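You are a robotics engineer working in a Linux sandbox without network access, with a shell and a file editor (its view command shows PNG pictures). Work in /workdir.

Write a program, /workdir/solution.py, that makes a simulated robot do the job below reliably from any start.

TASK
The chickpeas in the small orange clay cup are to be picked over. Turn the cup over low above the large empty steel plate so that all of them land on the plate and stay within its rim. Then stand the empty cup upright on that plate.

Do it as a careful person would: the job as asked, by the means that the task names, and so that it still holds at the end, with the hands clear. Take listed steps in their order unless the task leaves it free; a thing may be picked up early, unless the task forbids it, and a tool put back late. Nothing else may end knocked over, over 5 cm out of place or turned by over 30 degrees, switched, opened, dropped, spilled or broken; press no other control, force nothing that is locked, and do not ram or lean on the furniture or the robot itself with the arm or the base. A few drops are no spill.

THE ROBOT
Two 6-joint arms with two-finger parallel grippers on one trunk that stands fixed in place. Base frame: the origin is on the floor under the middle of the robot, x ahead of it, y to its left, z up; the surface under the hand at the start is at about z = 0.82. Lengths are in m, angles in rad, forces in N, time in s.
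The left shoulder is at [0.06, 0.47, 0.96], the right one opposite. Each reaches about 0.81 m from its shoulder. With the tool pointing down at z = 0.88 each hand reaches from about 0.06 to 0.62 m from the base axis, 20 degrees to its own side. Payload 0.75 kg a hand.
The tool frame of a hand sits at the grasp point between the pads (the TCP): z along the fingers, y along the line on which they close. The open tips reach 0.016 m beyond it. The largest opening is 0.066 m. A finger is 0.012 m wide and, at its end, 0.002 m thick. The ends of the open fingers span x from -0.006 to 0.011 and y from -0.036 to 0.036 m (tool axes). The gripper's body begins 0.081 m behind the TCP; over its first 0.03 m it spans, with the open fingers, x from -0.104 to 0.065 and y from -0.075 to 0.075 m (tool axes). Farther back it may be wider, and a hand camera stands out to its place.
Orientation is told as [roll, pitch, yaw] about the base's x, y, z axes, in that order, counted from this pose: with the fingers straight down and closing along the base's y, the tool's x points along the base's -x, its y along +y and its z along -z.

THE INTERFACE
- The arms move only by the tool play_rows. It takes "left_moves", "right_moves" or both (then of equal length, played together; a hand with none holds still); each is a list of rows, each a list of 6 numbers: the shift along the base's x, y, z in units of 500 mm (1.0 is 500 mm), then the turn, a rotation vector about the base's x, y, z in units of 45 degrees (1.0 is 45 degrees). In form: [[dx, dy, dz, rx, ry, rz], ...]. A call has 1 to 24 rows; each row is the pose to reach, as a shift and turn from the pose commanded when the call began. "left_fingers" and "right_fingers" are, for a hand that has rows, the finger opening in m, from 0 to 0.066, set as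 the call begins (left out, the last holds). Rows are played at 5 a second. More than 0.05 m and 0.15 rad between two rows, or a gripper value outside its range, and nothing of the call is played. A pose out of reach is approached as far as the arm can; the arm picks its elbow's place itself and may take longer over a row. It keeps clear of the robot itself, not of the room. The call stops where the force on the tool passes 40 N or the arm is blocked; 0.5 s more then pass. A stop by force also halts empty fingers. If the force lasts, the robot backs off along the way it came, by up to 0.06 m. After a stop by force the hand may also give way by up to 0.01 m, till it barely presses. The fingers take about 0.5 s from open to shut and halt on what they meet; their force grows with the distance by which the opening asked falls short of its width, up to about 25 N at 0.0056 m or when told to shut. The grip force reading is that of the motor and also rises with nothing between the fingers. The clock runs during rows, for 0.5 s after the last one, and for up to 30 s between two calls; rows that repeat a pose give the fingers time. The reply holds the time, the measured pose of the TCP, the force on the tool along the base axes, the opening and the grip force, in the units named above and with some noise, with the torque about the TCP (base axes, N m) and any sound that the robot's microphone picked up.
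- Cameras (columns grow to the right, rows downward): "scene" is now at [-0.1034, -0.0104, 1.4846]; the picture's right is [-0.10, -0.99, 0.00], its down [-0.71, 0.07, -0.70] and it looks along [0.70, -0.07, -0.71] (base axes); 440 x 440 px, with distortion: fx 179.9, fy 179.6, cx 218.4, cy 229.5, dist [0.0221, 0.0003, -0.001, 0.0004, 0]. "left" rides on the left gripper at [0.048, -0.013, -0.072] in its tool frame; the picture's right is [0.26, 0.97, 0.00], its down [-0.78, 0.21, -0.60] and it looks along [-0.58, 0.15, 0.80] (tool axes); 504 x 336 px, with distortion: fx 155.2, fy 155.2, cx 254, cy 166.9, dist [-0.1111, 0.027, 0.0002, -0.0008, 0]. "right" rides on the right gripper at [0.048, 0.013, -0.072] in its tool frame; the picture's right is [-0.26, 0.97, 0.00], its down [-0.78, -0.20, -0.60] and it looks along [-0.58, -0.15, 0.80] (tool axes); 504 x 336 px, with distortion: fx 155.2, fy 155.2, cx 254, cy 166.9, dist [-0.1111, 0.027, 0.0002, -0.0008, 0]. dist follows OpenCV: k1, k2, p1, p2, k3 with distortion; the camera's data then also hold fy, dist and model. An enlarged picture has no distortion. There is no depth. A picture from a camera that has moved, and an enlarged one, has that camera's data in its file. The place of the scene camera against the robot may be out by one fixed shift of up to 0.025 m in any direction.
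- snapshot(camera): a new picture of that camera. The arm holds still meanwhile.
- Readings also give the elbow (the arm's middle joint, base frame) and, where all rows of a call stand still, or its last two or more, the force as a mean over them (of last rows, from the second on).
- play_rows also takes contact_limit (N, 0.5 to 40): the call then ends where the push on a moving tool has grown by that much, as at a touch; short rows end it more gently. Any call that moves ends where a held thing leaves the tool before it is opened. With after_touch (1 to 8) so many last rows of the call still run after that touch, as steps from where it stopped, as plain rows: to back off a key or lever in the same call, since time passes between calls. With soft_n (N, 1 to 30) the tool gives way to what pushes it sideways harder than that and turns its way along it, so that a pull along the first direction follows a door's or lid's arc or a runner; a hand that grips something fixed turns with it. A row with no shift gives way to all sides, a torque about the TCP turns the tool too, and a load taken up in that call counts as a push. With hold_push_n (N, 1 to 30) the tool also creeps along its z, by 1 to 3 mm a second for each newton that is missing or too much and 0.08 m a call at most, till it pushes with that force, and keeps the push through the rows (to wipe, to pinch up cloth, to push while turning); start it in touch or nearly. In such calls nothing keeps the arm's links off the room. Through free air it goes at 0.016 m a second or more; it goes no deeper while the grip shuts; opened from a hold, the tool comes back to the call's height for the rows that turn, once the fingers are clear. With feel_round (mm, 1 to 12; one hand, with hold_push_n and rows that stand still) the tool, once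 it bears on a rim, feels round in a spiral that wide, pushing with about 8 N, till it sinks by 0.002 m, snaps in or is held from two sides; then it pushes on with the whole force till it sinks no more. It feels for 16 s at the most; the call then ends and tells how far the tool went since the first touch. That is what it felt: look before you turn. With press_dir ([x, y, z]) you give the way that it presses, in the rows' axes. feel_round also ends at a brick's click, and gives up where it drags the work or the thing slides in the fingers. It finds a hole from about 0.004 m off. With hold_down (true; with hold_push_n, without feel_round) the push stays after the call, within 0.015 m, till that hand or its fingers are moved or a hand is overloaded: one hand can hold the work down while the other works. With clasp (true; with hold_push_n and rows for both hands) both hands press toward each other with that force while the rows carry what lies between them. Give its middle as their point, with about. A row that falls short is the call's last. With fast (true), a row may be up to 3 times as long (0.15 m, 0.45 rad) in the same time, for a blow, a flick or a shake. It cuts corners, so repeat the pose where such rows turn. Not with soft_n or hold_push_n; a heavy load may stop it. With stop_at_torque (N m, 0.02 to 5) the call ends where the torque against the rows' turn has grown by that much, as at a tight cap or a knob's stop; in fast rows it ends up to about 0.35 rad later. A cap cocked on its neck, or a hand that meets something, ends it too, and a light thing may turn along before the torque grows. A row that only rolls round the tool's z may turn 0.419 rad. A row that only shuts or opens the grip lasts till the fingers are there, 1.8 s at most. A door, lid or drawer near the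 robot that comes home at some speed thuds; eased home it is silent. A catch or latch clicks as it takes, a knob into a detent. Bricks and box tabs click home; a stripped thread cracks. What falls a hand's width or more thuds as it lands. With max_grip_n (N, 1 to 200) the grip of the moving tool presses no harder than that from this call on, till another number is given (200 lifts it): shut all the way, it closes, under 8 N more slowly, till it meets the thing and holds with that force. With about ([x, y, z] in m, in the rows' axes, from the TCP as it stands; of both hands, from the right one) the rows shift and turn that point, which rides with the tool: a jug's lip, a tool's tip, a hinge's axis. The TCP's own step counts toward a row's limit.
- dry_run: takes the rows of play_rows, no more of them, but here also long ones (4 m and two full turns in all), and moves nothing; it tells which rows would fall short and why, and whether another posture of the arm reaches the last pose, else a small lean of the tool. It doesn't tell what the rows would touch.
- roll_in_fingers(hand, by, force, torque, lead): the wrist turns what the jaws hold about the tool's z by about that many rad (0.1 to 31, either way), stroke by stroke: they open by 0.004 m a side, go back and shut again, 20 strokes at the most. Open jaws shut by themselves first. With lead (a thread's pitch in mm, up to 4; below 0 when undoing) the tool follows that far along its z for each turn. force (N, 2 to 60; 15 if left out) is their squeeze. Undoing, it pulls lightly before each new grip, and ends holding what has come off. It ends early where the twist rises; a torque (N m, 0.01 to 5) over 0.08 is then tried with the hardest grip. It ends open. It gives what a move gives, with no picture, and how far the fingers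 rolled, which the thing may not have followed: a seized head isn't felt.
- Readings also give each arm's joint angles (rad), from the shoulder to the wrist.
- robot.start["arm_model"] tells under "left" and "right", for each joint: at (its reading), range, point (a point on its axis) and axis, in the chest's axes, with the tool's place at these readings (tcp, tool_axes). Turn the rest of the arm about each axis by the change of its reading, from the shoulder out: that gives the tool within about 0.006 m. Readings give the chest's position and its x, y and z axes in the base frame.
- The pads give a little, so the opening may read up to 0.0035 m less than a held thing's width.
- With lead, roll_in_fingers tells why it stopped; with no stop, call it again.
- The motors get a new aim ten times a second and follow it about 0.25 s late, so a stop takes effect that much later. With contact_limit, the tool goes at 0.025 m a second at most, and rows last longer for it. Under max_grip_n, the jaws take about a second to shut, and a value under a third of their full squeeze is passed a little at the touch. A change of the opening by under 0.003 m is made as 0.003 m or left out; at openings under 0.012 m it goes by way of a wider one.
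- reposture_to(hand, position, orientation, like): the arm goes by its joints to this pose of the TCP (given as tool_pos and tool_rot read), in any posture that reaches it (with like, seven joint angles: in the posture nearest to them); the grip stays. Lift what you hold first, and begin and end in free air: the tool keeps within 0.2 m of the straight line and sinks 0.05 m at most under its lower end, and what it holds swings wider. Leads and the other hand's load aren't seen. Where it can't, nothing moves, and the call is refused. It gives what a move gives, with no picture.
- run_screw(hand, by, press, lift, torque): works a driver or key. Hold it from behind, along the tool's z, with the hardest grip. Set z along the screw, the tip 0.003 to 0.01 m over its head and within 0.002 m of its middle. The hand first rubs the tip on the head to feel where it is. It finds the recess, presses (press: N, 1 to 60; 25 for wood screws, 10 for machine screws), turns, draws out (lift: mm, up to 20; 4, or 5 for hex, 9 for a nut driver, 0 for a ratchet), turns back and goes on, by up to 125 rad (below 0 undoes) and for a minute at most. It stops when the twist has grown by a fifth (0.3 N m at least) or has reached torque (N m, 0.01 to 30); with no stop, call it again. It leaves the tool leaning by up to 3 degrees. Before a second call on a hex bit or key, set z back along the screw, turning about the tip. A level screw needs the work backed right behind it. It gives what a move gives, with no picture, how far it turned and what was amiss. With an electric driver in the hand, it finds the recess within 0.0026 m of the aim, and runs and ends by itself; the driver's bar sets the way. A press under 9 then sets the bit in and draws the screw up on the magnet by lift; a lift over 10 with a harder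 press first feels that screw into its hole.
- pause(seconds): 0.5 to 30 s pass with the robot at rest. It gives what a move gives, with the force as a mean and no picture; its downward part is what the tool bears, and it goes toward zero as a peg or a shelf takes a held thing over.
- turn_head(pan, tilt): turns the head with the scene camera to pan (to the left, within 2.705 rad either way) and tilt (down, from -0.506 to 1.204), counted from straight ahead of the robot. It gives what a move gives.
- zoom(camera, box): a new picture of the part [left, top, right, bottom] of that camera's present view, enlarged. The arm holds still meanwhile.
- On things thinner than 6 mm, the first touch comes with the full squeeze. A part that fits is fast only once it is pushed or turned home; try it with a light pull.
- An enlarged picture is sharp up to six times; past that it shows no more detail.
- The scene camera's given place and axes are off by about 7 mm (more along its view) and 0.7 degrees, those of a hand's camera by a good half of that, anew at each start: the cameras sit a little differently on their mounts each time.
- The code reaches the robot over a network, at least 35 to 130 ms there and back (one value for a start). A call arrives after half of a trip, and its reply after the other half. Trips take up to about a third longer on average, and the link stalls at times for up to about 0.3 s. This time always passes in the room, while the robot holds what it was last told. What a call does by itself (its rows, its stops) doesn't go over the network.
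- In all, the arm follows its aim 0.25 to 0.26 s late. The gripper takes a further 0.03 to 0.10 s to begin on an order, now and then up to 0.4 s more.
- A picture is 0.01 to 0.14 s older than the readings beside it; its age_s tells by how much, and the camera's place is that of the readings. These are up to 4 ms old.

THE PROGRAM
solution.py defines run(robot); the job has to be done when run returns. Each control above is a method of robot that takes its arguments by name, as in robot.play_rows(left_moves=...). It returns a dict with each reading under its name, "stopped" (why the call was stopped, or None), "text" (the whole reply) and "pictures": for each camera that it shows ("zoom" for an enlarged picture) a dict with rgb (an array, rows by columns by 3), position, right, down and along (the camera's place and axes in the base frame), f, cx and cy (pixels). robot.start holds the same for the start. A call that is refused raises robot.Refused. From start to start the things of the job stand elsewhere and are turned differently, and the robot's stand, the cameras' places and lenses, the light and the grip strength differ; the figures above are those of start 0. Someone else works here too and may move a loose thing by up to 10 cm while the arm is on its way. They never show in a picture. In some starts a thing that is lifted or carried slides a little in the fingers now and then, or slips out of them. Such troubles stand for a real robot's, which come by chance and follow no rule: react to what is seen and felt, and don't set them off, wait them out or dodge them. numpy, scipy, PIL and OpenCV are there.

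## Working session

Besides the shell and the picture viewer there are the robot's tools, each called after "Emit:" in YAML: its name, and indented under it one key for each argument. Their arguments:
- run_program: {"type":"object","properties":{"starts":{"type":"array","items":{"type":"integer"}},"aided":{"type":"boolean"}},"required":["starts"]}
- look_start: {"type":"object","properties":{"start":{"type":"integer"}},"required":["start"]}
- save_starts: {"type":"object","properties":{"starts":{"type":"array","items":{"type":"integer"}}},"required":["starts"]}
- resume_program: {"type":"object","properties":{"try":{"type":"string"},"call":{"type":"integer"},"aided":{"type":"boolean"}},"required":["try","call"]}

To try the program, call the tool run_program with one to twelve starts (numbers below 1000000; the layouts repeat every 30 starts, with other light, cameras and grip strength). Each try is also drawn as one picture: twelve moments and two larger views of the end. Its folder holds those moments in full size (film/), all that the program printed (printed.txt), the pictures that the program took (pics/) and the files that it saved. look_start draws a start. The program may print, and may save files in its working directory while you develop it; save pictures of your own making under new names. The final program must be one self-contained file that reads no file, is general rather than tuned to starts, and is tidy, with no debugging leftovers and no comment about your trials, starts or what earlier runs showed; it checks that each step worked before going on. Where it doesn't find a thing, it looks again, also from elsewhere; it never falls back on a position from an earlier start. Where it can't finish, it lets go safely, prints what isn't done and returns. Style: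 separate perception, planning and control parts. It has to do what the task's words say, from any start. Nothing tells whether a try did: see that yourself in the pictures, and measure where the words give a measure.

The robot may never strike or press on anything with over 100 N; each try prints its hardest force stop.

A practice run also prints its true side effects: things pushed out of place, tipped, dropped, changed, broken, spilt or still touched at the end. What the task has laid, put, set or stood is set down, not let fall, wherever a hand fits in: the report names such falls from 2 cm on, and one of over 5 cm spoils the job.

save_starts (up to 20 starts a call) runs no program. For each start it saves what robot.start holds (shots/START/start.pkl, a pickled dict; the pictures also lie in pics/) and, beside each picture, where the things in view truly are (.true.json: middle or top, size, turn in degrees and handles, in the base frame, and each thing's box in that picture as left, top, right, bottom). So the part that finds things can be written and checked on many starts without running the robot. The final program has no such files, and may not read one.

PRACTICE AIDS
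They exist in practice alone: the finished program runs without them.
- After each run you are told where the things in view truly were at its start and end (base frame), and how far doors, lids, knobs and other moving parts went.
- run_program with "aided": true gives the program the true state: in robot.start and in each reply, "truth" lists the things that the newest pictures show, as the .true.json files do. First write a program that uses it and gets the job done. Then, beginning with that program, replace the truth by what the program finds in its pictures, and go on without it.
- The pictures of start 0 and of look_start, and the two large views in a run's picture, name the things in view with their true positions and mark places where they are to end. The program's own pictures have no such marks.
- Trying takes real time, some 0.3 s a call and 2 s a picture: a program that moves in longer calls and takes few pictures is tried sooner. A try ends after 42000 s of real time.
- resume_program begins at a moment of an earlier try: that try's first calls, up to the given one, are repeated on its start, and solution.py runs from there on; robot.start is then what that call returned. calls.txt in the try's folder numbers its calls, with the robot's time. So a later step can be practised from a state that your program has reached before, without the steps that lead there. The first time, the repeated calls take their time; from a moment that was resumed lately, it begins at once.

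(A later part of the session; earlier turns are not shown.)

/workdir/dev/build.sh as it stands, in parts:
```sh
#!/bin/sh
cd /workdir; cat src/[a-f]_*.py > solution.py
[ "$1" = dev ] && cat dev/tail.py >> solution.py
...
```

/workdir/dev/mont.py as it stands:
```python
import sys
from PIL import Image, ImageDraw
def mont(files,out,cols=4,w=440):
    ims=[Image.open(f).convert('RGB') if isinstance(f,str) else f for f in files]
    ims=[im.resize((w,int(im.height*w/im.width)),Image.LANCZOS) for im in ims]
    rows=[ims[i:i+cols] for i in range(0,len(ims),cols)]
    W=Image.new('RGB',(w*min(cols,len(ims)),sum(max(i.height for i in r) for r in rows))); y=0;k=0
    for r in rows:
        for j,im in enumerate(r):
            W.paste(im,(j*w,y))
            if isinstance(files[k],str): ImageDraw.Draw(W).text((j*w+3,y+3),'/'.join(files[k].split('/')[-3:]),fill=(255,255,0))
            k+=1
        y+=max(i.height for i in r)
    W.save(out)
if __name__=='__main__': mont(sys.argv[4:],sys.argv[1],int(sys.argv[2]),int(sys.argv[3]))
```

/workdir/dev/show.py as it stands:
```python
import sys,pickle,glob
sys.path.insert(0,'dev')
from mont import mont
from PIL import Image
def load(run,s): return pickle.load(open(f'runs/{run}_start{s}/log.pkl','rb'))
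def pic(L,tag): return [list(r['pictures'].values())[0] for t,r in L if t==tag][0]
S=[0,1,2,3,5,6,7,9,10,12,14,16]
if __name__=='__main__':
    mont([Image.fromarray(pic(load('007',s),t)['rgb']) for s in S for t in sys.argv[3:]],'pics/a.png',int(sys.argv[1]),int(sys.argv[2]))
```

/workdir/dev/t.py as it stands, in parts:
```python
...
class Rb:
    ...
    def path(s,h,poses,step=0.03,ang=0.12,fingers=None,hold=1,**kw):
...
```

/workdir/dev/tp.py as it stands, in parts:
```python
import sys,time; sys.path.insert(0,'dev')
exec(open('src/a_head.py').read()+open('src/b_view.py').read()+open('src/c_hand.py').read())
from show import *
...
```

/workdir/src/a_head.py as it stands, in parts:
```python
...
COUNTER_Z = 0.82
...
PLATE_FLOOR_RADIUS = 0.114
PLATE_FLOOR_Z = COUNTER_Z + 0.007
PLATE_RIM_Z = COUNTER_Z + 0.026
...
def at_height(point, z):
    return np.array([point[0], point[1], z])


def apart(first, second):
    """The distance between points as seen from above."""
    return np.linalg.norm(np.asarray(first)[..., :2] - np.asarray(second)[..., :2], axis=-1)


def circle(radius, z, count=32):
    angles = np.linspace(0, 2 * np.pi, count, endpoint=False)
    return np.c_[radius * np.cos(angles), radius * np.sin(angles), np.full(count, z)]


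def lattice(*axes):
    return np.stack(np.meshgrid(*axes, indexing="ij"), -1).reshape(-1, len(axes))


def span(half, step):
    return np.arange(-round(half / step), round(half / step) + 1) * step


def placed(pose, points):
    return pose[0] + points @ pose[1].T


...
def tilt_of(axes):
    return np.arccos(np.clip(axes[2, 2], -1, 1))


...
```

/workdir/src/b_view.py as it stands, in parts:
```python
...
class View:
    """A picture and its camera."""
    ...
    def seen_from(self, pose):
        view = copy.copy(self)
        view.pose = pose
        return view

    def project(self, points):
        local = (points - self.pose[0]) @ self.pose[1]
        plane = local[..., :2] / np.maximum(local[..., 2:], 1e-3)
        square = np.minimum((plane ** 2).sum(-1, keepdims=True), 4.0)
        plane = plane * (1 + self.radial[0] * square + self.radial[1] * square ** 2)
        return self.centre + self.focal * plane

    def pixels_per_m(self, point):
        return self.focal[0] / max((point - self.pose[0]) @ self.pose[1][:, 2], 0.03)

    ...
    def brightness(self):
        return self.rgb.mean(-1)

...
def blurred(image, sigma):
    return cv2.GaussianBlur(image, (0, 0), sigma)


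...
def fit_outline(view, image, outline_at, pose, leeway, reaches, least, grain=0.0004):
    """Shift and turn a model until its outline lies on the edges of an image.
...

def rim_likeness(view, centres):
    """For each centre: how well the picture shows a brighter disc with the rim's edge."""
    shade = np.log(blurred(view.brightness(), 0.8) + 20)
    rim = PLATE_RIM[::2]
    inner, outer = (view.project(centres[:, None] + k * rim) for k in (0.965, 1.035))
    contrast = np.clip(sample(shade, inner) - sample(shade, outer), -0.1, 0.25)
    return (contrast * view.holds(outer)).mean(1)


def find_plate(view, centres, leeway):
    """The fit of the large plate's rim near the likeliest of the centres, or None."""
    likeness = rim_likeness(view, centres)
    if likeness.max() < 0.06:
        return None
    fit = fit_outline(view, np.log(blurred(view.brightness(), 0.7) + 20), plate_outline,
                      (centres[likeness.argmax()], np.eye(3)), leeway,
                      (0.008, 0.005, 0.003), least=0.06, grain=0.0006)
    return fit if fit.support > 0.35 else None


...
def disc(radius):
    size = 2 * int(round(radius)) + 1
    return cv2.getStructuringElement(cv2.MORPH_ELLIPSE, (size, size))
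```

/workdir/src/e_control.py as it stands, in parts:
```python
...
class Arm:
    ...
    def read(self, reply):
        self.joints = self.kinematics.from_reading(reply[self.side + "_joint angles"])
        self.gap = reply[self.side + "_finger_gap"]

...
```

Emit:
run_program:
  starts: [4,0,5]

```text
start 4: the program ran to its end; ended at 89 s after 73 calls; force stops 0; side effects: none; picture: runs/008_start4/film.png
truly, at the start (base frame, m): clay cup middle [0.416, -0.165, 0.855], turned 160.0 degrees; thali plate middle [0.414, 0.073, 0.833], turned 77.0 degrees; hand mill crank middle [0.64, 0.216, 0.898], turned to -0.0 degrees (shut 0.0, open 360.0)
truly, at the end (base frame, m): clay cup middle [0.468, 0.045, 0.859], turned 174.0 degrees; thali plate middle [0.414, 0.073, 0.833], turned 77.0 degrees; puri press lid middle [0.551, -0.39, 0.857], turned to -0.0 degrees (shut 0.0, open 105.0); dough ball middle [0.45, -0.64, 0.839]; thali plate middle [0.45, -0.67, 0.833], turned 180.0 degrees; dough ball middle [0.45, -0.7, 0.839]
truly, parts that move: hand mill crank turns from 0 (shut) to 360 (open) degrees: -0 at the start, -0 to -0 on the way, -0 at the end; puri press lid turns from 0 (shut) to 105 (open) degrees: -0 at the start, -0 to -0 on the way, -0 at the end; churn paddle turns from 0 (shut) to 360 (open) degrees: -0 at the start, -0 to -0 on the way, -0 at the end; churn crank turns from 0 (shut) to 360 (open) degrees: -0 at the start, -0 to -0 on the way, -0 at the end; churn head slides from 0 (shut) to 140 (open) mm: -0 at the start, -0 to -0 on the way, -0 at the end; utensil drawer slides from 0 (shut) to 336 (open) mm: 0 at the start, 0 to 0 on the way, 0 at the end; masala drawer slides from 0 (shut) to 336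 (open) mm: 0 at the start, 0 to 0 on the way, 0 at the end

start 0: the program ran to its end; ended at 83 s after 66 calls; force stops 0; side effects: none; picture: runs/008_start0/film.png
truly, at the start (base frame, m): clay cup middle [0.561, -0.253, 0.855], turned -98.0 degrees; thali plate middle [0.408, 0.052, 0.833], turned 87.0 degrees; puri press lid middle [0.551, -0.39, 0.857], turned to -0.0 degrees (shut 0.0, open 105.0); hand mill crank middle [0.64, 0.216, 0.898], turned to -0.0 degrees (shut 0.0, open 360.0); churn crank middle [0.73, -0.104, 1.022], turned to -0.0 degrees (shut 0.0, open 360.0); utensil drawer middle [0.493, -0.25, 0.679], slid to 0.0 (shut 0.0, open 0.336)
truly, at the end (base frame, m): clay cup middle [0.477, 0.053, 0.859], turned -49.0 degrees; thali plate middle [0.408, 0.052, 0.833], turned 87.0 degrees; puri press lid middle [0.551, -0.39, 0.857], turned to -0.0 degrees (shut 0.0, open 105.0); dough ball middle [0.45, -0.64, 0.839]; thali plate middle [0.45, -0.67, 0.833], turned -180.0 degrees; dough ball middle [0.45, -0.7, 0.839]
truly, parts that move: puri press lid turns from 0 (shut) to 105 (open) degrees: -0 at the start, -0 to -0 on the way, -0 at the end; hand mill crank turns from 0 (shut) to 360 (open) degrees: -0 at the start, -0 to -0 on the way, -0 at the end; churn crank turns from 0 (shut) to 360 (open) degrees: -0 at the start, -0 to -0 on the way, -0 at the end; utensil drawer slides from 0 (shut) to 336 (open) mm: 0 at the start, 0 to 0 on the way, 0 at the end; churn paddle turns from 0 (shut) to 360 (open) degrees: -0 at the start, -0 to -0 on the way, -0 at the end; churn head slides from 0 (shut) to 140 (open) mm: -0 at the start, -0 to -0 on the way, -0 at the end; masala drawer slides from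 0 (shut) to 336 (open) mm: 0 at the start, 0 to 0 on the way, 0 at the end

start 5: the program ran to its end; ended at 81 s after 65 calls; force stops 0; side effects: none; picture: runs/008_start5/film.png
truly, at the start (base frame, m): clay cup middle [0.29, -0.082, 0.855], turned 140.0 degrees; thali plate middle [0.36, 0.247, 0.833], turned 3.0 degrees; hand mill crank middle [0.59, 0.266, 0.898], turned to -0.0 degrees (shut 0.0, open 360.0); churn crank middle [0.68, -0.054, 1.022], turned to -0.0 degrees (shut 0.0, open 360.0); churn pot middle [0.65, 0.0, 0.906], turned 180.0 degrees; churn paddle middle [0.65, 0.0, 0.889], turned to -0.0 degrees (shut 0.0, open 360.0); churn head middle [0.702, 0.0, 1.066], slid to -0.0 (shut 0.0, open 0.14); puri press lid middle [0.501, -0.34, 0.857], turned to -0.0 degrees (shut 0.0, open 105.0)
truly, at the end (base frame, m): clay cup middle [0.422, 0.247, 0.859], turned -167.0 degrees; thali plate middle [0.36, 0.247, 0.833], turned 3.0 degrees; dough ball middle [0.4, -0.59, 0.839]; puri press lid middle [0.501, -0.34, 0.857], turned to -0.0 degrees (shut 0.0, open 105.0); thali plate middle [0.4, -0.62, 0.833], turned -180.0 degrees; dough ball middle [0.4, -0.65, 0.839]; hand mill crank middle [0.59, 0.266, 0.898], turned to -0.0 degrees (shut 0.0, open 360.0)
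truly, parts that move: hand mill crank turns from 0 (shut) to 360 (open) degrees: -0 at the start, -0 to -0 on the way, -0 at the end; churn crank turns from 0 (shut) to 360 (open) degrees: -0 at the start, -0 to -0 on the way, -0 at the end; churn paddle turns from 0 (shut) to 360 (open) degrees: -0 at the start, -0 to -0 on the way, -0 at the end; churn head slides from 0 (shut) to 140 (open) mm: -0 at the start, -0 to -0 on the way, -0 at the end; puri press lid turns from 0 (shut) to 105 (open) degrees: -0 at the start, -0 to -0 on the way, -0 at the end; masala drawer slides from 0 (shut) to 336 (open) mm: 0 at the start, 0 to 0 on the way, 0 at the end; utensil drawer slides from 0 (shut) to 336 (open) mm: 0 at the start, 0 to 0 on the way, 0 at the end
```

View /workdir/runs/008_start0/film.png

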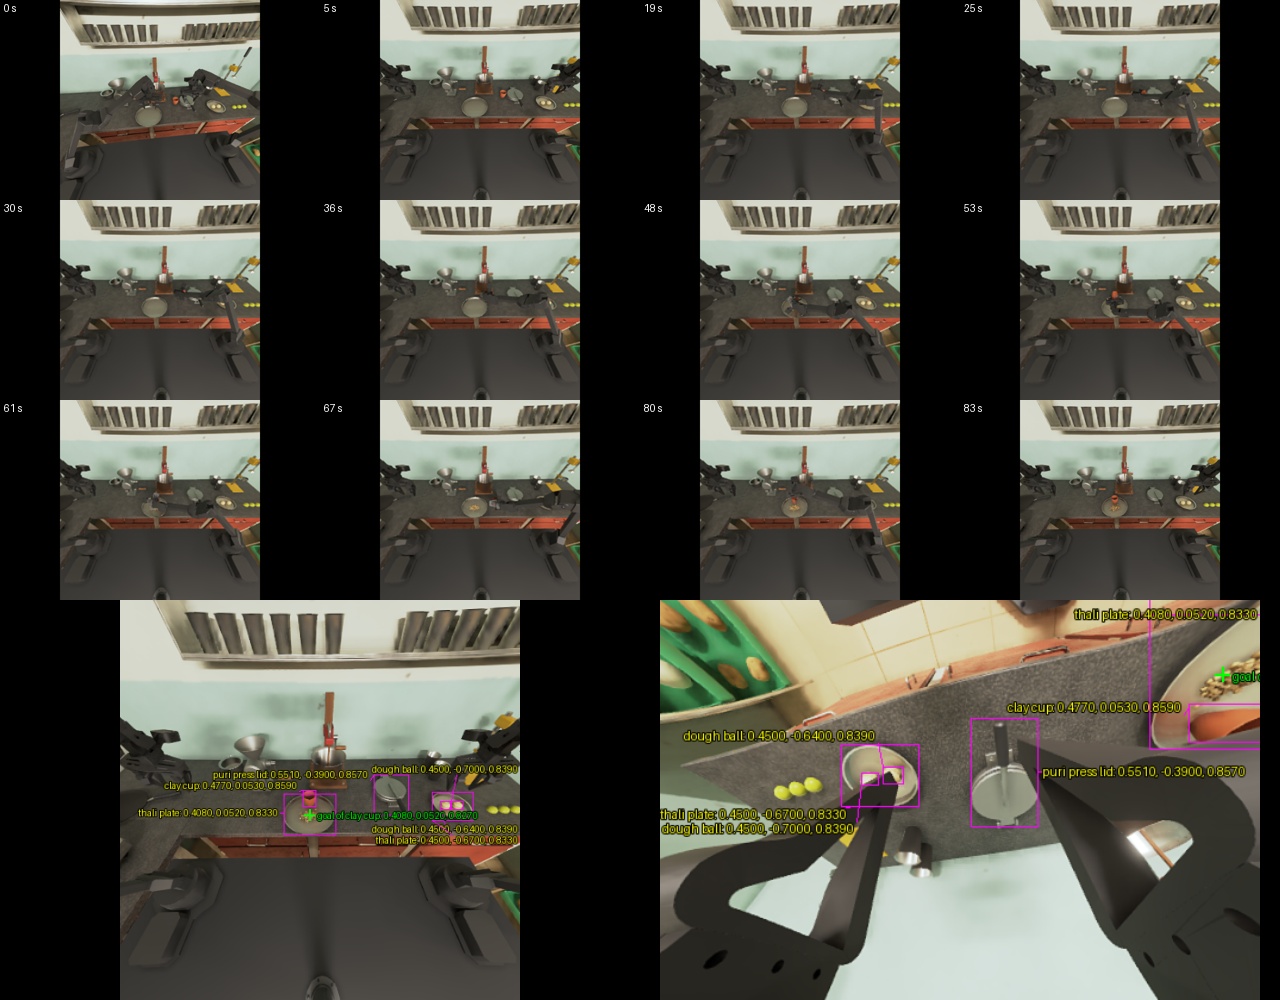

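```bash
cd /workdir && cat runs/008_start0/trace.txt; cat runs/008_start*/printed.txt
```

```text
[0] == do t=0.0
[0] == survey t=0.0
[5]     fit ('0.91', array([390.7,  46. , 842.8]), 'tilt 0.0') 0.8s
[6]     fit ('0.84', array([391.8,  45.5, 840.8]), 'tilt 0.0') 0.1s
[6]     fit ('0.89', array([ 540.5, -253.9,  828.4]), 'tilt 2.2') 0.6s
[7]     fit ('1.00', array([ 546.9, -256.3,  822.3]), 'tilt 1.6') 0.1s
[8] == choose_arm t=4.8
[8]  plan_pour -0.47 ('0.00', array([35.,  0., 54.]), '0.00') 0.1s
[8]  plan_grasp -0.47 [0.41, -0.7] 0.1s
[8]  plan_pour 0.47 ('0.00', array([35.,  0., 54.]), '0.00') 0.1s
[8]  plan_grasp 0.47 None 0.0s
[8] == tie_scene_to_hand t=4.8
[9]   move t=10.6 right [ 336.  -38. 1016.] err(f,l,z) [-0.9  2.  -0.4] ang [0.3 0.3 0.1] bend 1.49 str 0.907 gap 0.066 F [-12.2, -20.2, -9.4] lag2 [39.  -0.1]
[10]   mount [-6.1  2.4  0.8]
[11]     fit ('0.74', array([392. ,  45.8, 846. ]), 'tilt 0.0') 0.2s
[12]     fit ('0.72', array([391.8,  45.5, 846. ]), 'tilt 0.0') 0.1s
[13]     fit ('0.66', array([404.2,  45.7, 849.2]), 'tilt 2.6') 0.2s
[13]   offsets [-0.   0.3  0.1 -2.3 -0.6 -0.1] misfit 0.38
[13] == pick_up t=10.6
[14]   move t=14.2 right [ 451. -311. 1010.] err(f,l,z) [-1.5 -0.1  3.1] ang [-0.2 -0.1  0.3] bend 0.99 str 0.696 gap 0.066 F [15.6, 7.4, 4.0] lag2 [31.8 -0.1]
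[15]   mount [-6.1  2.3  0.7]
[16]     fit ('1.00', array([ 561.9, -263.4,  818.2]), 'tilt 1.1') 0.1s
[16]   offsets [-0.   0.5 -0.2 -2.4 -0.5 -0.4] misfit 0.39
[16]  plan_grasp -0.47 [0.23, -0.7] 0.1s
[17]   move t=19.0 right [ 504. -213.  938.] err(f,l,z) [-0.8  0.5 -1.9] ang [ 0.5  0.1 -0.1] bend 1.30 str 0.812 gap 0.066 F [2.9, 3.5, 5.1] lag2 [31.8  1.3]
[18]   mount [-6.1  2.2  1. ]
[19]     fit ('0.96', array([ 567.5, -259. ,  820.2]), 'tilt 1.6') 0.1s
[19]   offsets [-0.   0.9 -1.  -1.6  0.1 -1.7] misfit 0.60
[20]   move t=21.7 right [ 522. -224.  853.] err(f,l,z) [ 1.4 -0.8 -1.7] ang [-0.5  0.1 -0.1] bend 1.18 str 0.806 gap 0.066 F [-0.5, 0.5, 5.4] lag2 [37.5  7. ]
[21]     fit ('0.96', array([ 565.7, -259.5,  818.6]), 'tilt 0.9') 0.1s
[21]   offsets [-0.   1.1 -1.4 -1.9  0.3 -1.5] misfit 0.62
[22]   move t=23.6 right [ 545. -237.  858.] err(f,l,z) [0.6 3.1 2. ] ang [ 0.3 -0.6  0.1] bend 1.14 str 0.814 gap 0.066 F [-13.0, -10.6, 3.2] lag2 [37.5  7. ]
[23]     fit ('1.00', array([ 568.1, -258.6,  819.4]), 'tilt 1.6') 0.1s
[24]   move t=24.8 right [ 543. -239.  853.] err(f,l,z) [-0.6 -0.5 -2.2] ang [ 0.7  0.6 -0.5] bend 1.14 str 0.814 gap 0.066 F [2.2, 2.8, 4.6] lag2 [37.5  7. ]
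[25]     fit ('0.99', array([ 568.5, -259.2,  819.6]), 'tilt 1.1') 0.1s
[26]   move t=26.4 right [ 557. -248.  855.] err(f,l,z) [-1.5  1.6 -0.7] ang [0.4 0.1 0. ] bend 1.11 str 0.818 gap 0.066 F [-14.4, -12.6, 3.9] lag2 [39.9  9.4]
[27]     fit ('0.99', array([ 567.6, -258.6,  818.9]), 'tilt 1.9') 0.1s
[28]   move t=28.0 right [ 570. -263.  855.] err(f,l,z) [ 0.9 -1.1  0.6] ang [ 0.1  0.2 -0. ] bend 1.09 str 0.820 gap 0.066 F [-15.4, -11.1, 4.7] lag2 [35.5  5. ]
[29]     fit ('0.93', array([ 568.1, -258.3,  818.7]), 'tilt 1.0') 0.1s
[31]     fit ('0.88', array([ 565.3, -261. ,  819.7]), 'tilt 4.3') 0.1s
[31]   HELD t=29.8 mid(f,l,up) [-7.4 -1.2  0.7] pitch 39.1 side 3.1 gap 0.0548
[32]   move t=31.6 right [ 573. -264.  891.] err(f,l,z) [-0.4 -3.7 -7.8] ang [-1.1  0.6 -0.4] bend 1.14 str 0.835 gap 0.0548 F [-2.9, -1.6, -10.6] lag2 [48.4  5. ]
[33]   move t=32.5 right [ 576. -261.  900.] err(f,l,z) [0.1 0.4 1.6] ang [ 0.1 -0.1 -0. ] bend 1.13 str 0.837 gap 0.0548 F [2.6, 2.9, -7.1] lag2 [46.4  2.9]
[34]     fit ('0.86', array([ 568.2, -258.7,  865.6]), 'tilt 3.2') 0.2s
[34]   HELD t=32.5 mid(f,l,up) [-7.4 -1.2  0.8] pitch 39.0 side 3.4 gap 0.0548
[34] == pour t=32.5
[35]     fit ('0.85', array([418.3,  39.9, 846. ]), 'tilt 0.0') 0.2s
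[36]     fit ('0.84', array([418. ,  39.7, 846. ]), 'tilt 0.0') 0.1s
[36]  plan_pour -0.47 ('0.00', array([35. ,  0. , 53.8]), '0.00') 0.1s
[38]   move t=38.5 right [453.  39. 899.] err(f,l,z) [ 0.2 -0.4 -1.2] ang [ 0.1  0.3 -0.3] bend 1.07 str 0.935 gap 0.0548 F [-10.9, -22.0, 0.5] lag2 [49.7 10. ]
[39]     fit ('0.90', array([446. ,  36.3, 863.9]), 'tilt 3.3') 0.1s
[39]   HELD t=38.5 mid(f,l,up) [-7.  -1.   0.8] pitch 39.2 side 3.3 gap 0.0548
[40]     fit ('0.57', array([417.7,  39.8, 846. ]), 'tilt 0.0') 0.3s
[41]     fit ('0.60', array([417.5,  39.5, 846. ]), 'tilt 0.0') 0.1s
[43]   move t=44.5 right [453.  41. 903.] err(f,l,z) [0.4 1.4 2.7] ang [ 0.1 -0.3  0.2] bend 1.07 str 0.933 gap 0.0544 F [9.8, 19.0, -5.4] lag2 [55.  15.1]
[45]   move t=50.7 right [453.  39. 889.] err(f,l,z) [ 0.4 -0.6  1.1] ang [ 0.3 -0.3 -0.1] bend 1.04 str 0.925 gap 0.0544 F [7.7, 18.5, -5.4] lag2 [51.  12.7]
[46]   move t=53.5 right [454.  40. 964.] err(f,l,z) [0.6 0.1 3.6] ang [0.9 0.  0.1] bend 1.19 str 0.901 gap 0.0544 F [3.2, 5.4, 4.2] lag2 [51.   5.9]
[49]   move t=64.7 right [454.  39. 896.] err(f,l,z) [ 0.7 -0.6 -4.1] ang [-0.1  0.4 -0.4] bend 1.08 str 0.936 gap 0.0544 F [-7.3, -15.3, 1.1] lag2 [51.4 13.5]
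[50]     fit ('0.90', array([446.2,  36. , 861. ]), 'tilt 3.5') 0.1s
[50]   HELD t=64.7 mid(f,l,up) [-6.9 -1.   0.8] pitch 38.6 side 3.3 gap 0.0544
[50] == stand_on_plate t=64.7
[51]   move t=67.2 right [ 426. -150.  905.] err(f,l,z) [1.4 5.2 6.6] ang [ 1.4 -0.1  0.6] bend 0.72 str 0.636 gap 0.0544 F [7.6, 14.7, -6.5] lag2 [40.4 13.5]
[52]     fit ('0.85', array([418.3,  40. , 846. ]), 'tilt 0.0') 0.2s
[53]     fit ('0.84', array([418. ,  39.7, 846. ]), 'tilt 0.0') 0.1s
[55]     fit ('0.90', array([ 418.4, -151.6,  870.4]), 'tilt 1.5') 0.2s
[55]   HELD t=67.2 mid(f,l,up) [-7.1 -0.9  0.7] pitch 38.1 side 2.8 gap 0.0544
[55]  plan_stand 1004 ('1.04', array([ 70.,  10., -19.]), '0.20', 'room 28') 0.0s
[55] == set_down t=67.2
[56]   move t=70.6 right [492.  54. 899.] err(f,l,z) [-1.8  0.8 -0.1] ang [ 0.4  0.2 -0.1] bend 0.85 str 0.939 gap 0.0544 F [-14.1, -27.1, -0.2] lag2 [40.4  8.2]
[57]     fit ('0.90', array([486.5,  50.4, 864.1]), 'tilt 2.7') 0.1s
[57]   HELD t=70.6 mid(f,l,up) [-7.1 -0.9  0.8] pitch 38.9 side 3.0 gap 0.0544
[58]   move t=72.2 right [494.  55. 876.] err(f,l,z) [-0.2  1.1  2.1] ang [ 0.5 -0.2 -0.2] bend 0.83 str 0.939 gap 0.0544 F [-6.7, -11.7, 3.0] lag2 [38.9  6.7]
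[59]   move t=74.1 right [495.  52. 861.] err(f,l,z) [ 0.3 -1.6  5.8] ang [-0.1 -0.5 -0.3] bend 0.82 str 0.936 gap 0.0544 F [-3.3, -2.6, 8.9] lag2 [38.9  6.7]
[62]   move t=78.3 right [465.  42. 854.] err(f,l,z) [-1.2 -1.8 -9.5] ang [-1.2  0.3  0.1] bend 0.81 str 0.903 gap 0.066 F [13.0, 24.0, -6.6] lag2 [53.4  6.7]
[63]   move t=80.5 right [ 401.   31. 1008.] err(f,l,z) [0.3 0.5 1.9] ang [ 0.4 -0.4 -0. ] bend 1.27 str 0.947 gap 0.066 F [-14.0, -26.1, -8.3] lag2 [53.4  1.7]
[64]     fit ('0.94', array([486.7,  47.5, 824.9]), 'tilt 2.3') 0.1s
[66] end t=82.7
```

```bash
cd /workdir && cat > dev/lk.py <<'E'
"""lk.py RUN cols width start:idx,idx ... (negative = from last picture; 'all')  -> pics/a.png with fits"""
import sys,pickle,glob,cv2,numpy as np; sys.path.insert(0,'dev')
from mont import mont
from PIL import Image, ImageDraw
def get(run,s): return pickle.load(open(f'runs/{run}_start{s}/log.pkl','rb'))
def pics(LOG): return [i for i,(n,k,r) in enumerate(LOG) if r.get('pictures')]
def image(LOG,F,i,label='',gamma=1):
    p=list(LOG[i][2]['pictures'].values())[0]; im=np.ascontiguousarray((255*(p['rgb']/255)**gamma).astype(np.uint8))
    for j,pose,f in F:
        if j==i and f:
            for u in f[1]: cv2.circle(im,tuple(np.round(u).astype(int)),1,(0,255,0),-1)
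    im=Image.fromarray(im); ImageDraw.Draw(im).text((3,3),f'{label} {i}',fill=(255,255,0)); return im
if __name__=='__main__':
    run,cols,w=sys.argv[1],int(sys.argv[2]),int(sys.argv[3]); ims=[]
    for a in sys.argv[4:]:
        ss,idx=a.split(':')
        for s in ss.split(','):
            LOG,F=get(run,s); P=pics(LOG)
            for i in (P[1:] if idx=='all' else map(int,idx.split(','))): ims.append(image(LOG,F,P[i] if i<0 else i,s))
    mont(ims,'pics/a.png',cols,w)
E
python dev/lk.py 008 4 500 0,4,5:13,-7,-2,-1; grep -h -E "HELD|plan_|offsets|mount|SETB|!!" runs/008_start[45]/trace.txt
```

```text
[8]  plan_pour -0.47009999999999996 ('0.09', array([33.4, 10.3, 54. ]), '0.30') 0.1s
[8]  plan_grasp -0.47009999999999996 [0.35, 0.0] 0.1s
[8]  plan_pour 0.4699 ('0.00', array([35.,  0., 54.]), '0.00') 0.1s
[8]  plan_grasp 0.4699 [0.97, -0.7] 0.0s
[10]   mount [-2.3  4.  -0.6]
[13]   offsets [ 0.  -1.9 -0.7  0.3  3.4 -0. ] misfit 0.84
[15]   mount [-2.2  3.8 -0.7]
[16]   offsets [ 0.  -2.  -0.5  0.5  3.3  0.1] misfit 0.85
[16]  plan_grasp -0.47009999999999996 [0.38, 0.2] 0.1s
[18]   mount [-2.3  3.7 -0.4]
[21]   offsets [ 0.  -2.9  2.5  2.9 -1.8 -0.6] misfit 1.99
[23]   offsets [-0.  -2.1  2.5 -0.5 -3.9  1.6] misfit 2.58
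[23]   offsets [ 0.  -2.1  2.4 -0.2 -3.9  1.1] misfit 2.58
[35]   HELD t=32.2 mid(f,l,up) [-4.2  1.2  0.6] pitch 37.2 side -0.1 gap 0.0547
[37]   HELD t=34.2 mid(f,l,up) [-4.5  0.8  0.5] pitch 41.0 side 0.7 gap 0.0547
[39]  plan_pour -0.47009999999999996 ('0.00', array([35. ,  0. , 53.3]), '0.00') 0.1s
[42]   HELD t=39.4 mid(f,l,up) [-3.9  0.8  1. ] pitch 37.8 side 0.6 gap 0.0547
[54]   HELD t=66.8 mid(f,l,up) [-4.3  0.8  1. ] pitch 38.8 side 0.6 gap 0.0547
[59]   HELD t=69.5 mid(f,l,up) [-5.   0.9  0.7] pitch 39.7 side -0.1 gap 0.0547
[59]  plan_stand 1229 ('0.75', array([ 60.,   0., -19.]), '0.40', 'room 28') 0.0s
[61]   HELD t=73.1 mid(f,l,up) [-4.3  0.8  1.1] pitch 39.2 side 0.1 gap 0.0547
[8]  plan_pour -0.4699 None 0.3s
[8]  plan_pour 0.47009999999999996 ('0.00', array([35.,  0., 54.]), '0.00') 0.1s
[8]  plan_grasp 0.47009999999999996 [0.04, -0.2] 0.1s
[10]   mount [-1.5  1.7  3.4]
[13]   offsets [-0.   0.1  0.1 -3.3  0.8 -0.2] misfit 0.42
[15]   mount [-1.6  1.7  3.4]
[16]   offsets [-0.   0.2  0.1 -3.4  0.8 -0.3] misfit 0.40
[16]  plan_grasp 0.47009999999999996 [0.04, -0.2] 0.1s
[18]   mount [-1.6  1.8  3.8]
[19]   offsets [-0.  -0.2  0.2 -3.1  1.4 -0.8] misfit 0.45
[21]   offsets [-0.  -0.2  0.2 -3.2  1.4 -1.2] misfit 0.63
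[29]   HELD t=27.1 mid(f,l,up) [-7.2  1.   0.7] pitch 38.1 side -2.7 gap 0.0544
[31]   HELD t=28.8 mid(f,l,up) [-6.8  1.   0.8] pitch 37.2 side -2.8 gap 0.0546
[33]  plan_pour 0.47009999999999996 ('0.00', array([35. ,  0. , 53.9]), '0.00') 0.1s
[36]   HELD t=34.8 mid(f,l,up) [-5.   1.2  0.4] pitch 46.7 side -2.4 gap 0.0529
[48]   HELD t=61.4 mid(f,l,up) [-4.5  1.   2.5] pitch 47.2 side -2.0 gap 0.0521
[53]   HELD t=64.1 mid(f,l,up) [-8.7  0.4  7.3] pitch 40.0 side -1.8 gap 0.0521
[53]  plan_stand 1272 ('0.73', array([ 60.,   0., -19.]), '0.60', 'room 32') 0.0s
[55]   HELD t=67.6 mid(f,l,up) [-8.8  0.3  7.7] pitch 41.7 side -1.7 gap 0.0521
```

View /workdir/pics/a.png

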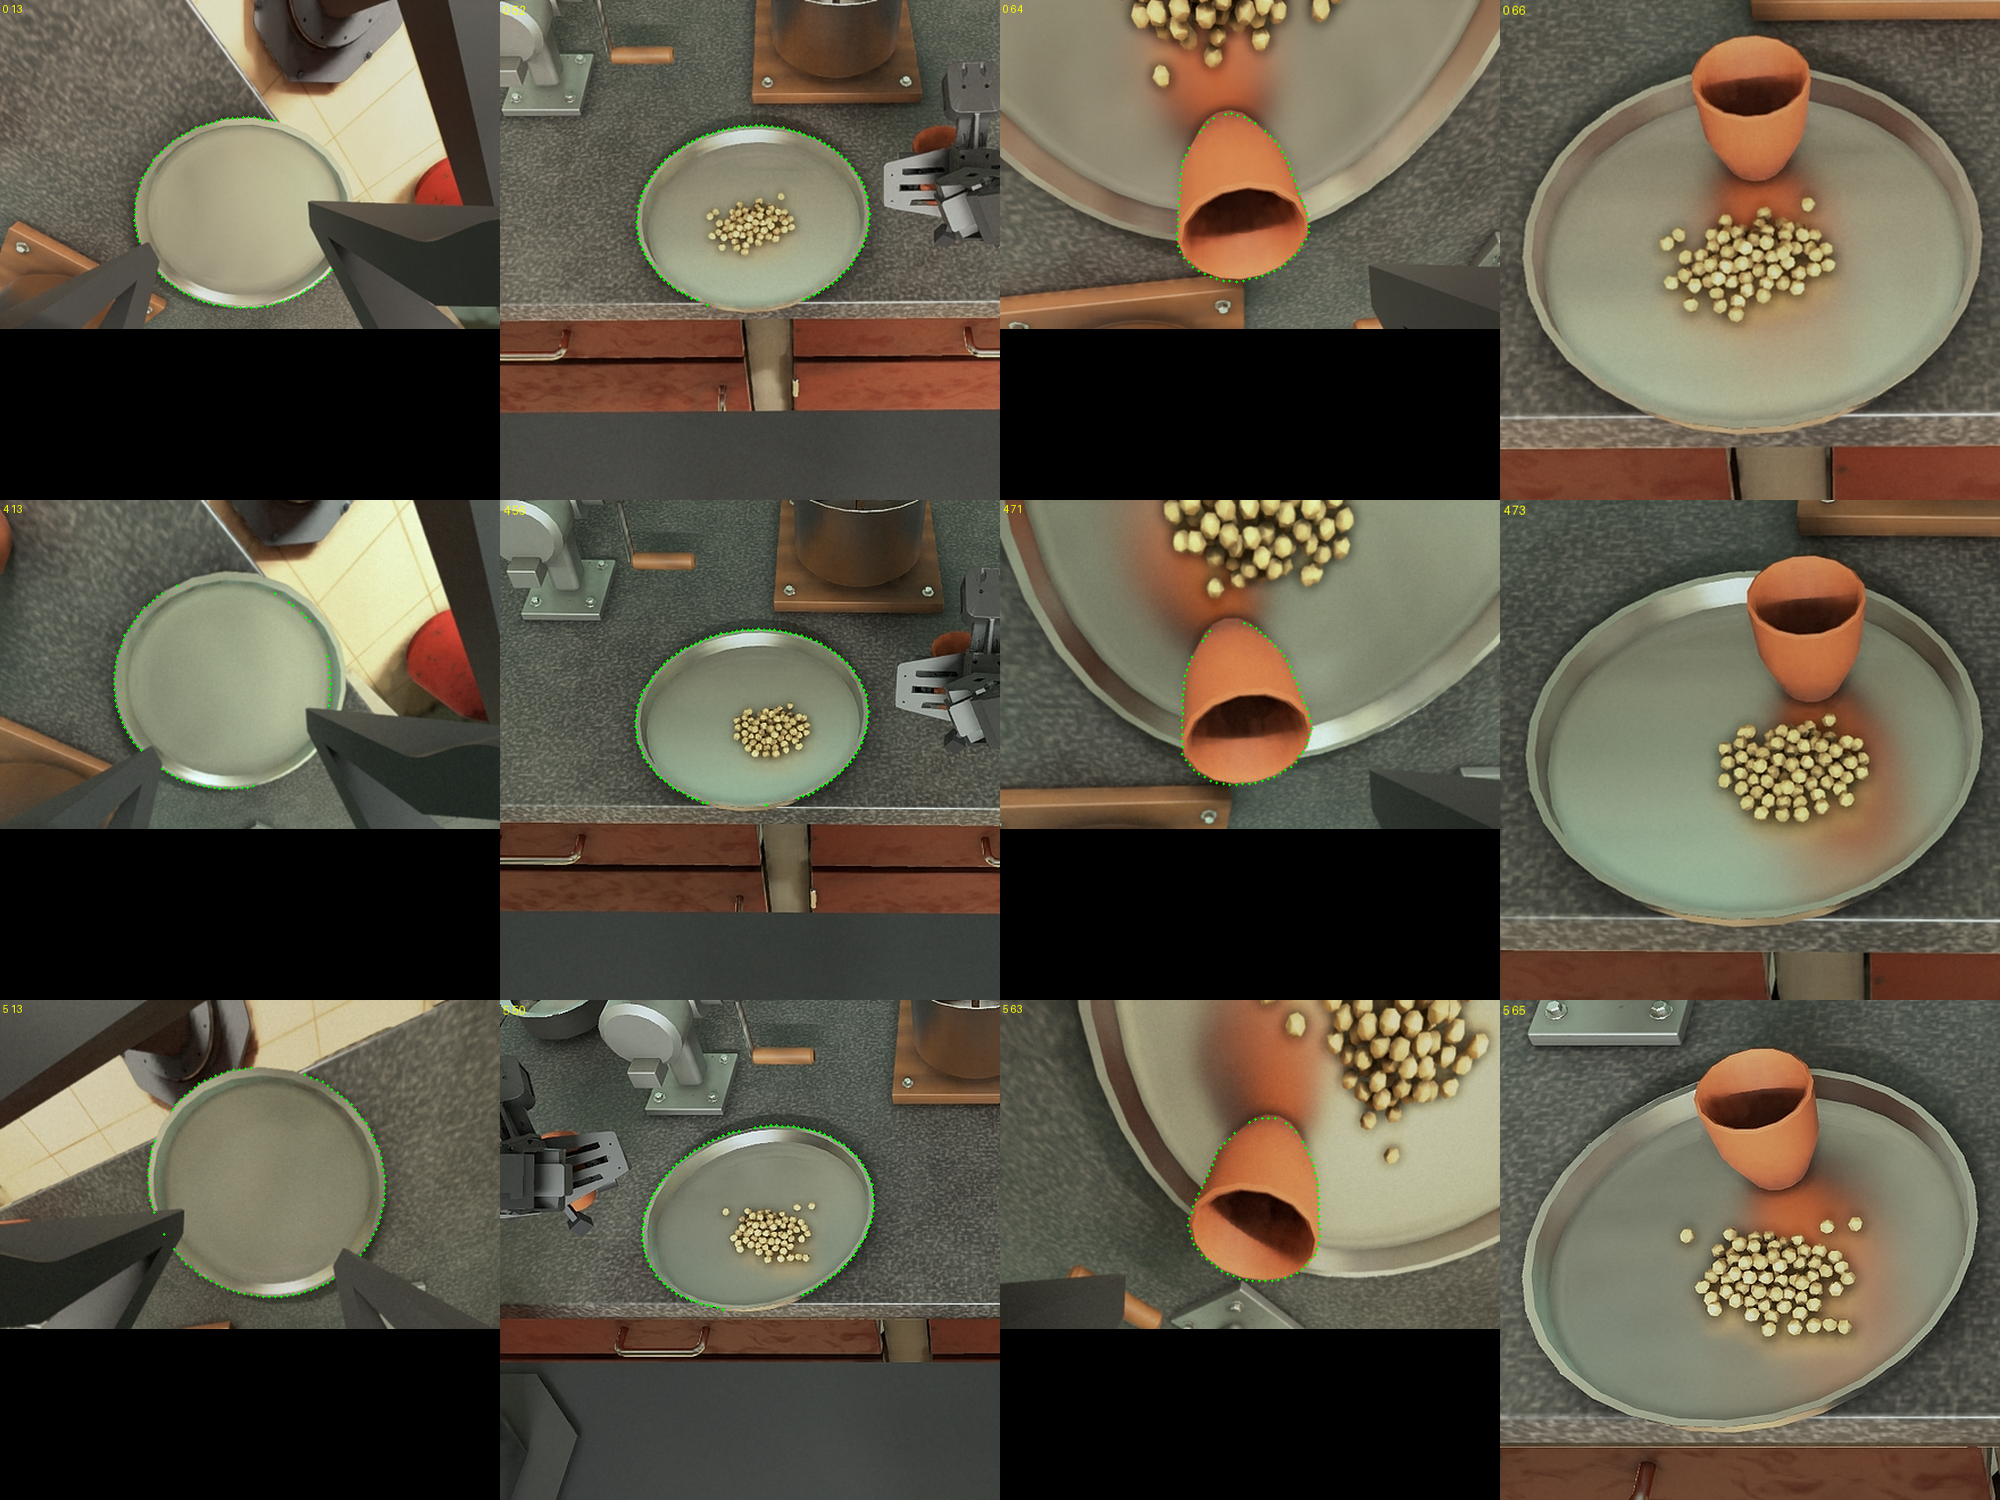

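```bash
cd /workdir && python - <<'E'
import re
def sub(f,a,b):
    s=open(f).read(); assert a in s,(f,a); open(f,'w').write(s.replace(a,b))
sub('src/a_head.py','PLATE_FLOOR_Z = COUNTER_Z + 0.007','PLATE_FLOOR_Z = COUNTER_Z + 0.004')
sub('src/b_view.py','''def rim_likeness(view, centres):
    """For each centre: how well the picture shows a brighter disc with the rim's edge."""
    shade = np.log(blurred(view.brightness(), 0.8) + 20)
''','''def rim_likeness(view, shade, centres):
    """For each centre: how well the picture shows a brighter disc with the rim's edge."""
''')
sub('src/b_view.py','''    likeness = rim_likeness(view, centres)
''','''    shade = np.log(blurred(view.brightness(), 0.7) + 20)
    wall = 0.009 * view.pixels_per_m(np.median(centres, axis=0))
    shade = cv2.morphologyEx(shade, cv2.MORPH_CLOSE, disc(wall))  # hides the dark inner wall
    likeness = rim_likeness(view, shade, centres)
''')
sub('src/b_view.py','''    fit = fit_outline(view, np.log(blurred(view.brightness(), 0.7) + 20), plate_outline,
                      (centres[likeness.argmax()], np.eye(3)), leeway,
''','''    fit = fit_outline(view, shade, plate_outline, (centres[likeness.argmax()], np.eye(3)), leeway,
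''')
E
cat > dev/t9.py <<'E'
import sys,time,pickle,json,glob; sys.path.insert(0,'dev')
exec(''.join(open(f).read() for f in sorted(glob.glob('src/[a-f]_*.py'))))
from lk import *
from show import load,pic,S
np.set_printoptions(suppress=True,linewidth=200,precision=1)
def truth(r,name):
    c=[x for x in r['truth'] if x['name']==name]; return np.array(max(c,key=lambda x:x.get('size',[0])[0])['centre'])
def draw(v,f,ol):
    im=np.ascontiguousarray(v.rgb.astype(np.uint8))
    if f:
        for u in v.project(placed(f.pose,ol(v,f.pose)[0])): cv2.circle(im,tuple(np.round(u).astype(int)),1,(0,0,255),-1)
        for u in f.edges.pixels: cv2.circle(im,tuple(np.round(u).astype(int)),1,(0,255,0),-1)
    return Image.fromarray(im)
if __name__=='__main__':
  ims=[]
  for s in (0,4,5):
    LOG,F=get('008',s)
    for i,pose,f in F:
        if LOG[i][1].get('camera')!='scene' and i!=13 or i in(5,7) or (i==6 and f[0][0][2]<.835 and f[0][0][1]<0): continue
        v=View(LOG[i][2]['pictures']['zoom']).seen_from(pose); g=at_height(f[0][0],PLATE_RIM_Z)
        hd=.02 if i==13 else 0
        n=find_plate(v,g+lattice(span(.06,.005),span(.06,.005),span(hd,.01)),(.02,.02,hd,2*hd,2*hd,0))
        print(s,i,round(f[2],2),f[0][0]*1000,'->',round(n.support,2),n.pose[0]*1000,np.degrees(tilt_of(n.pose[1])).round(1))
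        if i in(13,39,40,43,44,37,38): ims.append(draw(v,n,plate_outline))
  for s in S:
    L=load('007',s); pl=at_height(truth([r for t,r in L if t=='raw'][0],'thali plate'),PLATE_RIM_Z)
    vp=View(pic(L,'plate')); fp=find_plate(vp,pl+lattice(span(.05,.005),span(.05,.005),span(.03,.015)),(.02,.02,.03,0,0,0))
    vo=View(pic(L,'over')); places = lattice(np.arange(0.2, 0.76, 0.007), span(0.62, 0.007), [PLATE_RIM_Z])
    shade = cv2.morphologyEx(np.log(blurred(vo.brightness(), 0.7) + 20), cv2.MORPH_CLOSE, disc(.009*vo.pixels_per_m(pl))); lk=rim_likeness(vo,shade,places); far=apart(places,pl)>.06
    print(s,round(fp.support,2),(fp.pose[0]-pl)*1000,'like %.3f false %.3f'%(lk.max(),lk[far].max()),places[far][lk[far].argmax()]*1000)
  mont(ims,'pics/a.png',4,500)
E
python dev/t9.py
```

```text
0 6 0.84 [391.8  45.5 840.8] -> 0.64 [386.5  43.9 846. ] 0.0
0 11 0.74 [392.   45.8 846. ] -> 0.68 [390.4  45.6 846. ] 0.0
0 12 0.72 [391.8  45.5 846. ] -> 0.67 [391.4  45.2 846. ] 0.0
0 13 0.66 [404.2  45.7 849.2] -> 0.62 [404.4  46.  848.3] 2.9
0 35 0.85 [418.3  39.9 846. ] -> 0.79 [417.1  39.7 846. ] 0.0
0 36 0.84 [418.   39.7 846. ] -> 0.82 [417.3  39.5 846. ] 0.0
0 40 0.57 [417.7  39.8 846. ] -> 0.41 [415.4  39.3 846. ] 0.0
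0 41 0.6 [417.5  39.5 846. ] -> 0.47 [417.2  39.1 846. ] 0.0
0 52 0.85 [418.3  40.  846. ] -> 0.79 [417.1  39.6 846. ] 0.0
0 53 0.84 [418.   39.7 846. ] -> 0.81 [417.4  39.5 846. ] 0.0
4 6 0.83 [415.   88.3 849. ] -> 0.82 [417.4  88.5 846. ] 0.0
4 11 0.79 [415.4  88.2 846. ] -> 0.68 [414.5  88.6 846. ] 0.0
4 12 0.78 [415.2  88.1 846. ] -> 0.68 [414.6  88.4 846. ] 0.0
4 13 0.57 [421.6  53.4 824.8] -> 0.65 [411.7  57.7 840.3] 3.4
4 38 0.88 [411.4  42.2 846. ] -> 0.79 [410.5  42.6 846. ] 0.0
4 39 0.85 [411.1  42.2 846. ] -> 0.77 [410.6  42.5 846. ] 0.0
4 43 0.64 [411.7  42.1 846. ] -> 0.51 [411.5  41.9 846. ] 0.0
4 44 0.64 [411.5  41.9 846. ] -> 0.53 [411.2  41.8 846. ] 0.0
4 56 0.88 [411.4  42.1 846. ] -> 0.78 [410.5  42.5 846. ] 0.0
4 57 0.82 [411.   42.2 846. ] -> 0.78 [410.6  42.4 846. ] 0.0
5 6 0.9 [383.6 225.8 830.6] -> 0.37 [365.  216.2 846. ] 0.0
5 11 0.81 [383.7 226.1 846. ] -> 0.68 [383.5 226.  846. ] 0.0
5 12 0.85 [383.6 225.8 846. ] -> 0.68 [383.4 225.7 846. ] 0.0
5 13 0.81 [366.7 250.6 849.2] -> 0.75 [367.  250.6 847.6] 3.3
5 32 0.53 [350.5 239.3 846. ] -> 0.38 [349.4 239.2 846. ] 0.0
5 33 0.54 [350.1 238.9 846. ] -> 0.4 [349.5 238.8 846. ] 0.0
5 37 0.62 [349.8 239.  846. ] -> 0.57 [350.2 239.3 846. ] 0.0
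5 38 0.64 [349.7 238.6 846. ] -> 0.57 [349.9 238.8 846. ] 0.0
5 50 0.87 [349.9 239.  846. ] -> 0.69 [349.5 238.9 846. ] 0.0
5 51 0.9 [349.9 238.7 846. ] -> 0.67 [349.6 238.5 846. ] 0.0
0 0.76 [-14.2  -6.3  -7.9] like 0.221 false 0.083 [ 550. -357.  846.]
1 0.89 [17.5 -1.6 -0.2] like 0.245 false 0.073 [ 599. -392.  846.]
2 0.97 [-25.7  -6.3  -8.3] like 0.246 false 0.071 [ 578. -434.  846.]
3 0.8 [ 3.3  5.6 -3.9] like 0.218 false 0.079 [753. 553. 846.]
5 0.63 [ 24.8 -20.7 -17.4] like 0.171 false 0.080 [ 522. -399.  846.]
6 0.74 [-1.1 -4.   3.1] like 0.209 false 0.074 [ 620. -392.  846.]
7 0.69 [  5.4 -15.6 -24.8] like 0.167 false 0.080 [ 550. -343.  846.]
9 0.78 [18.7 -4.8 -7.5] like 0.204 false 0.068 [ 606. -252.  846.]
10 0.67 [  3.5 -18.1 -13.2] like 0.216 false 0.077 [ 550. -350.  846.]
12 1.0 [-2.8 10.2 -4.7] like 0.235 false 0.082 [739. 616. 846.]
14 0.78 [ -1.8  -8.3 -18.4] like 0.214 false 0.076 [ 557. -392.  846.]
16 0.96 [  0.2 -17.4  -7. ] like 0.232 false 0.079 [ 564. -357.  846.]
```

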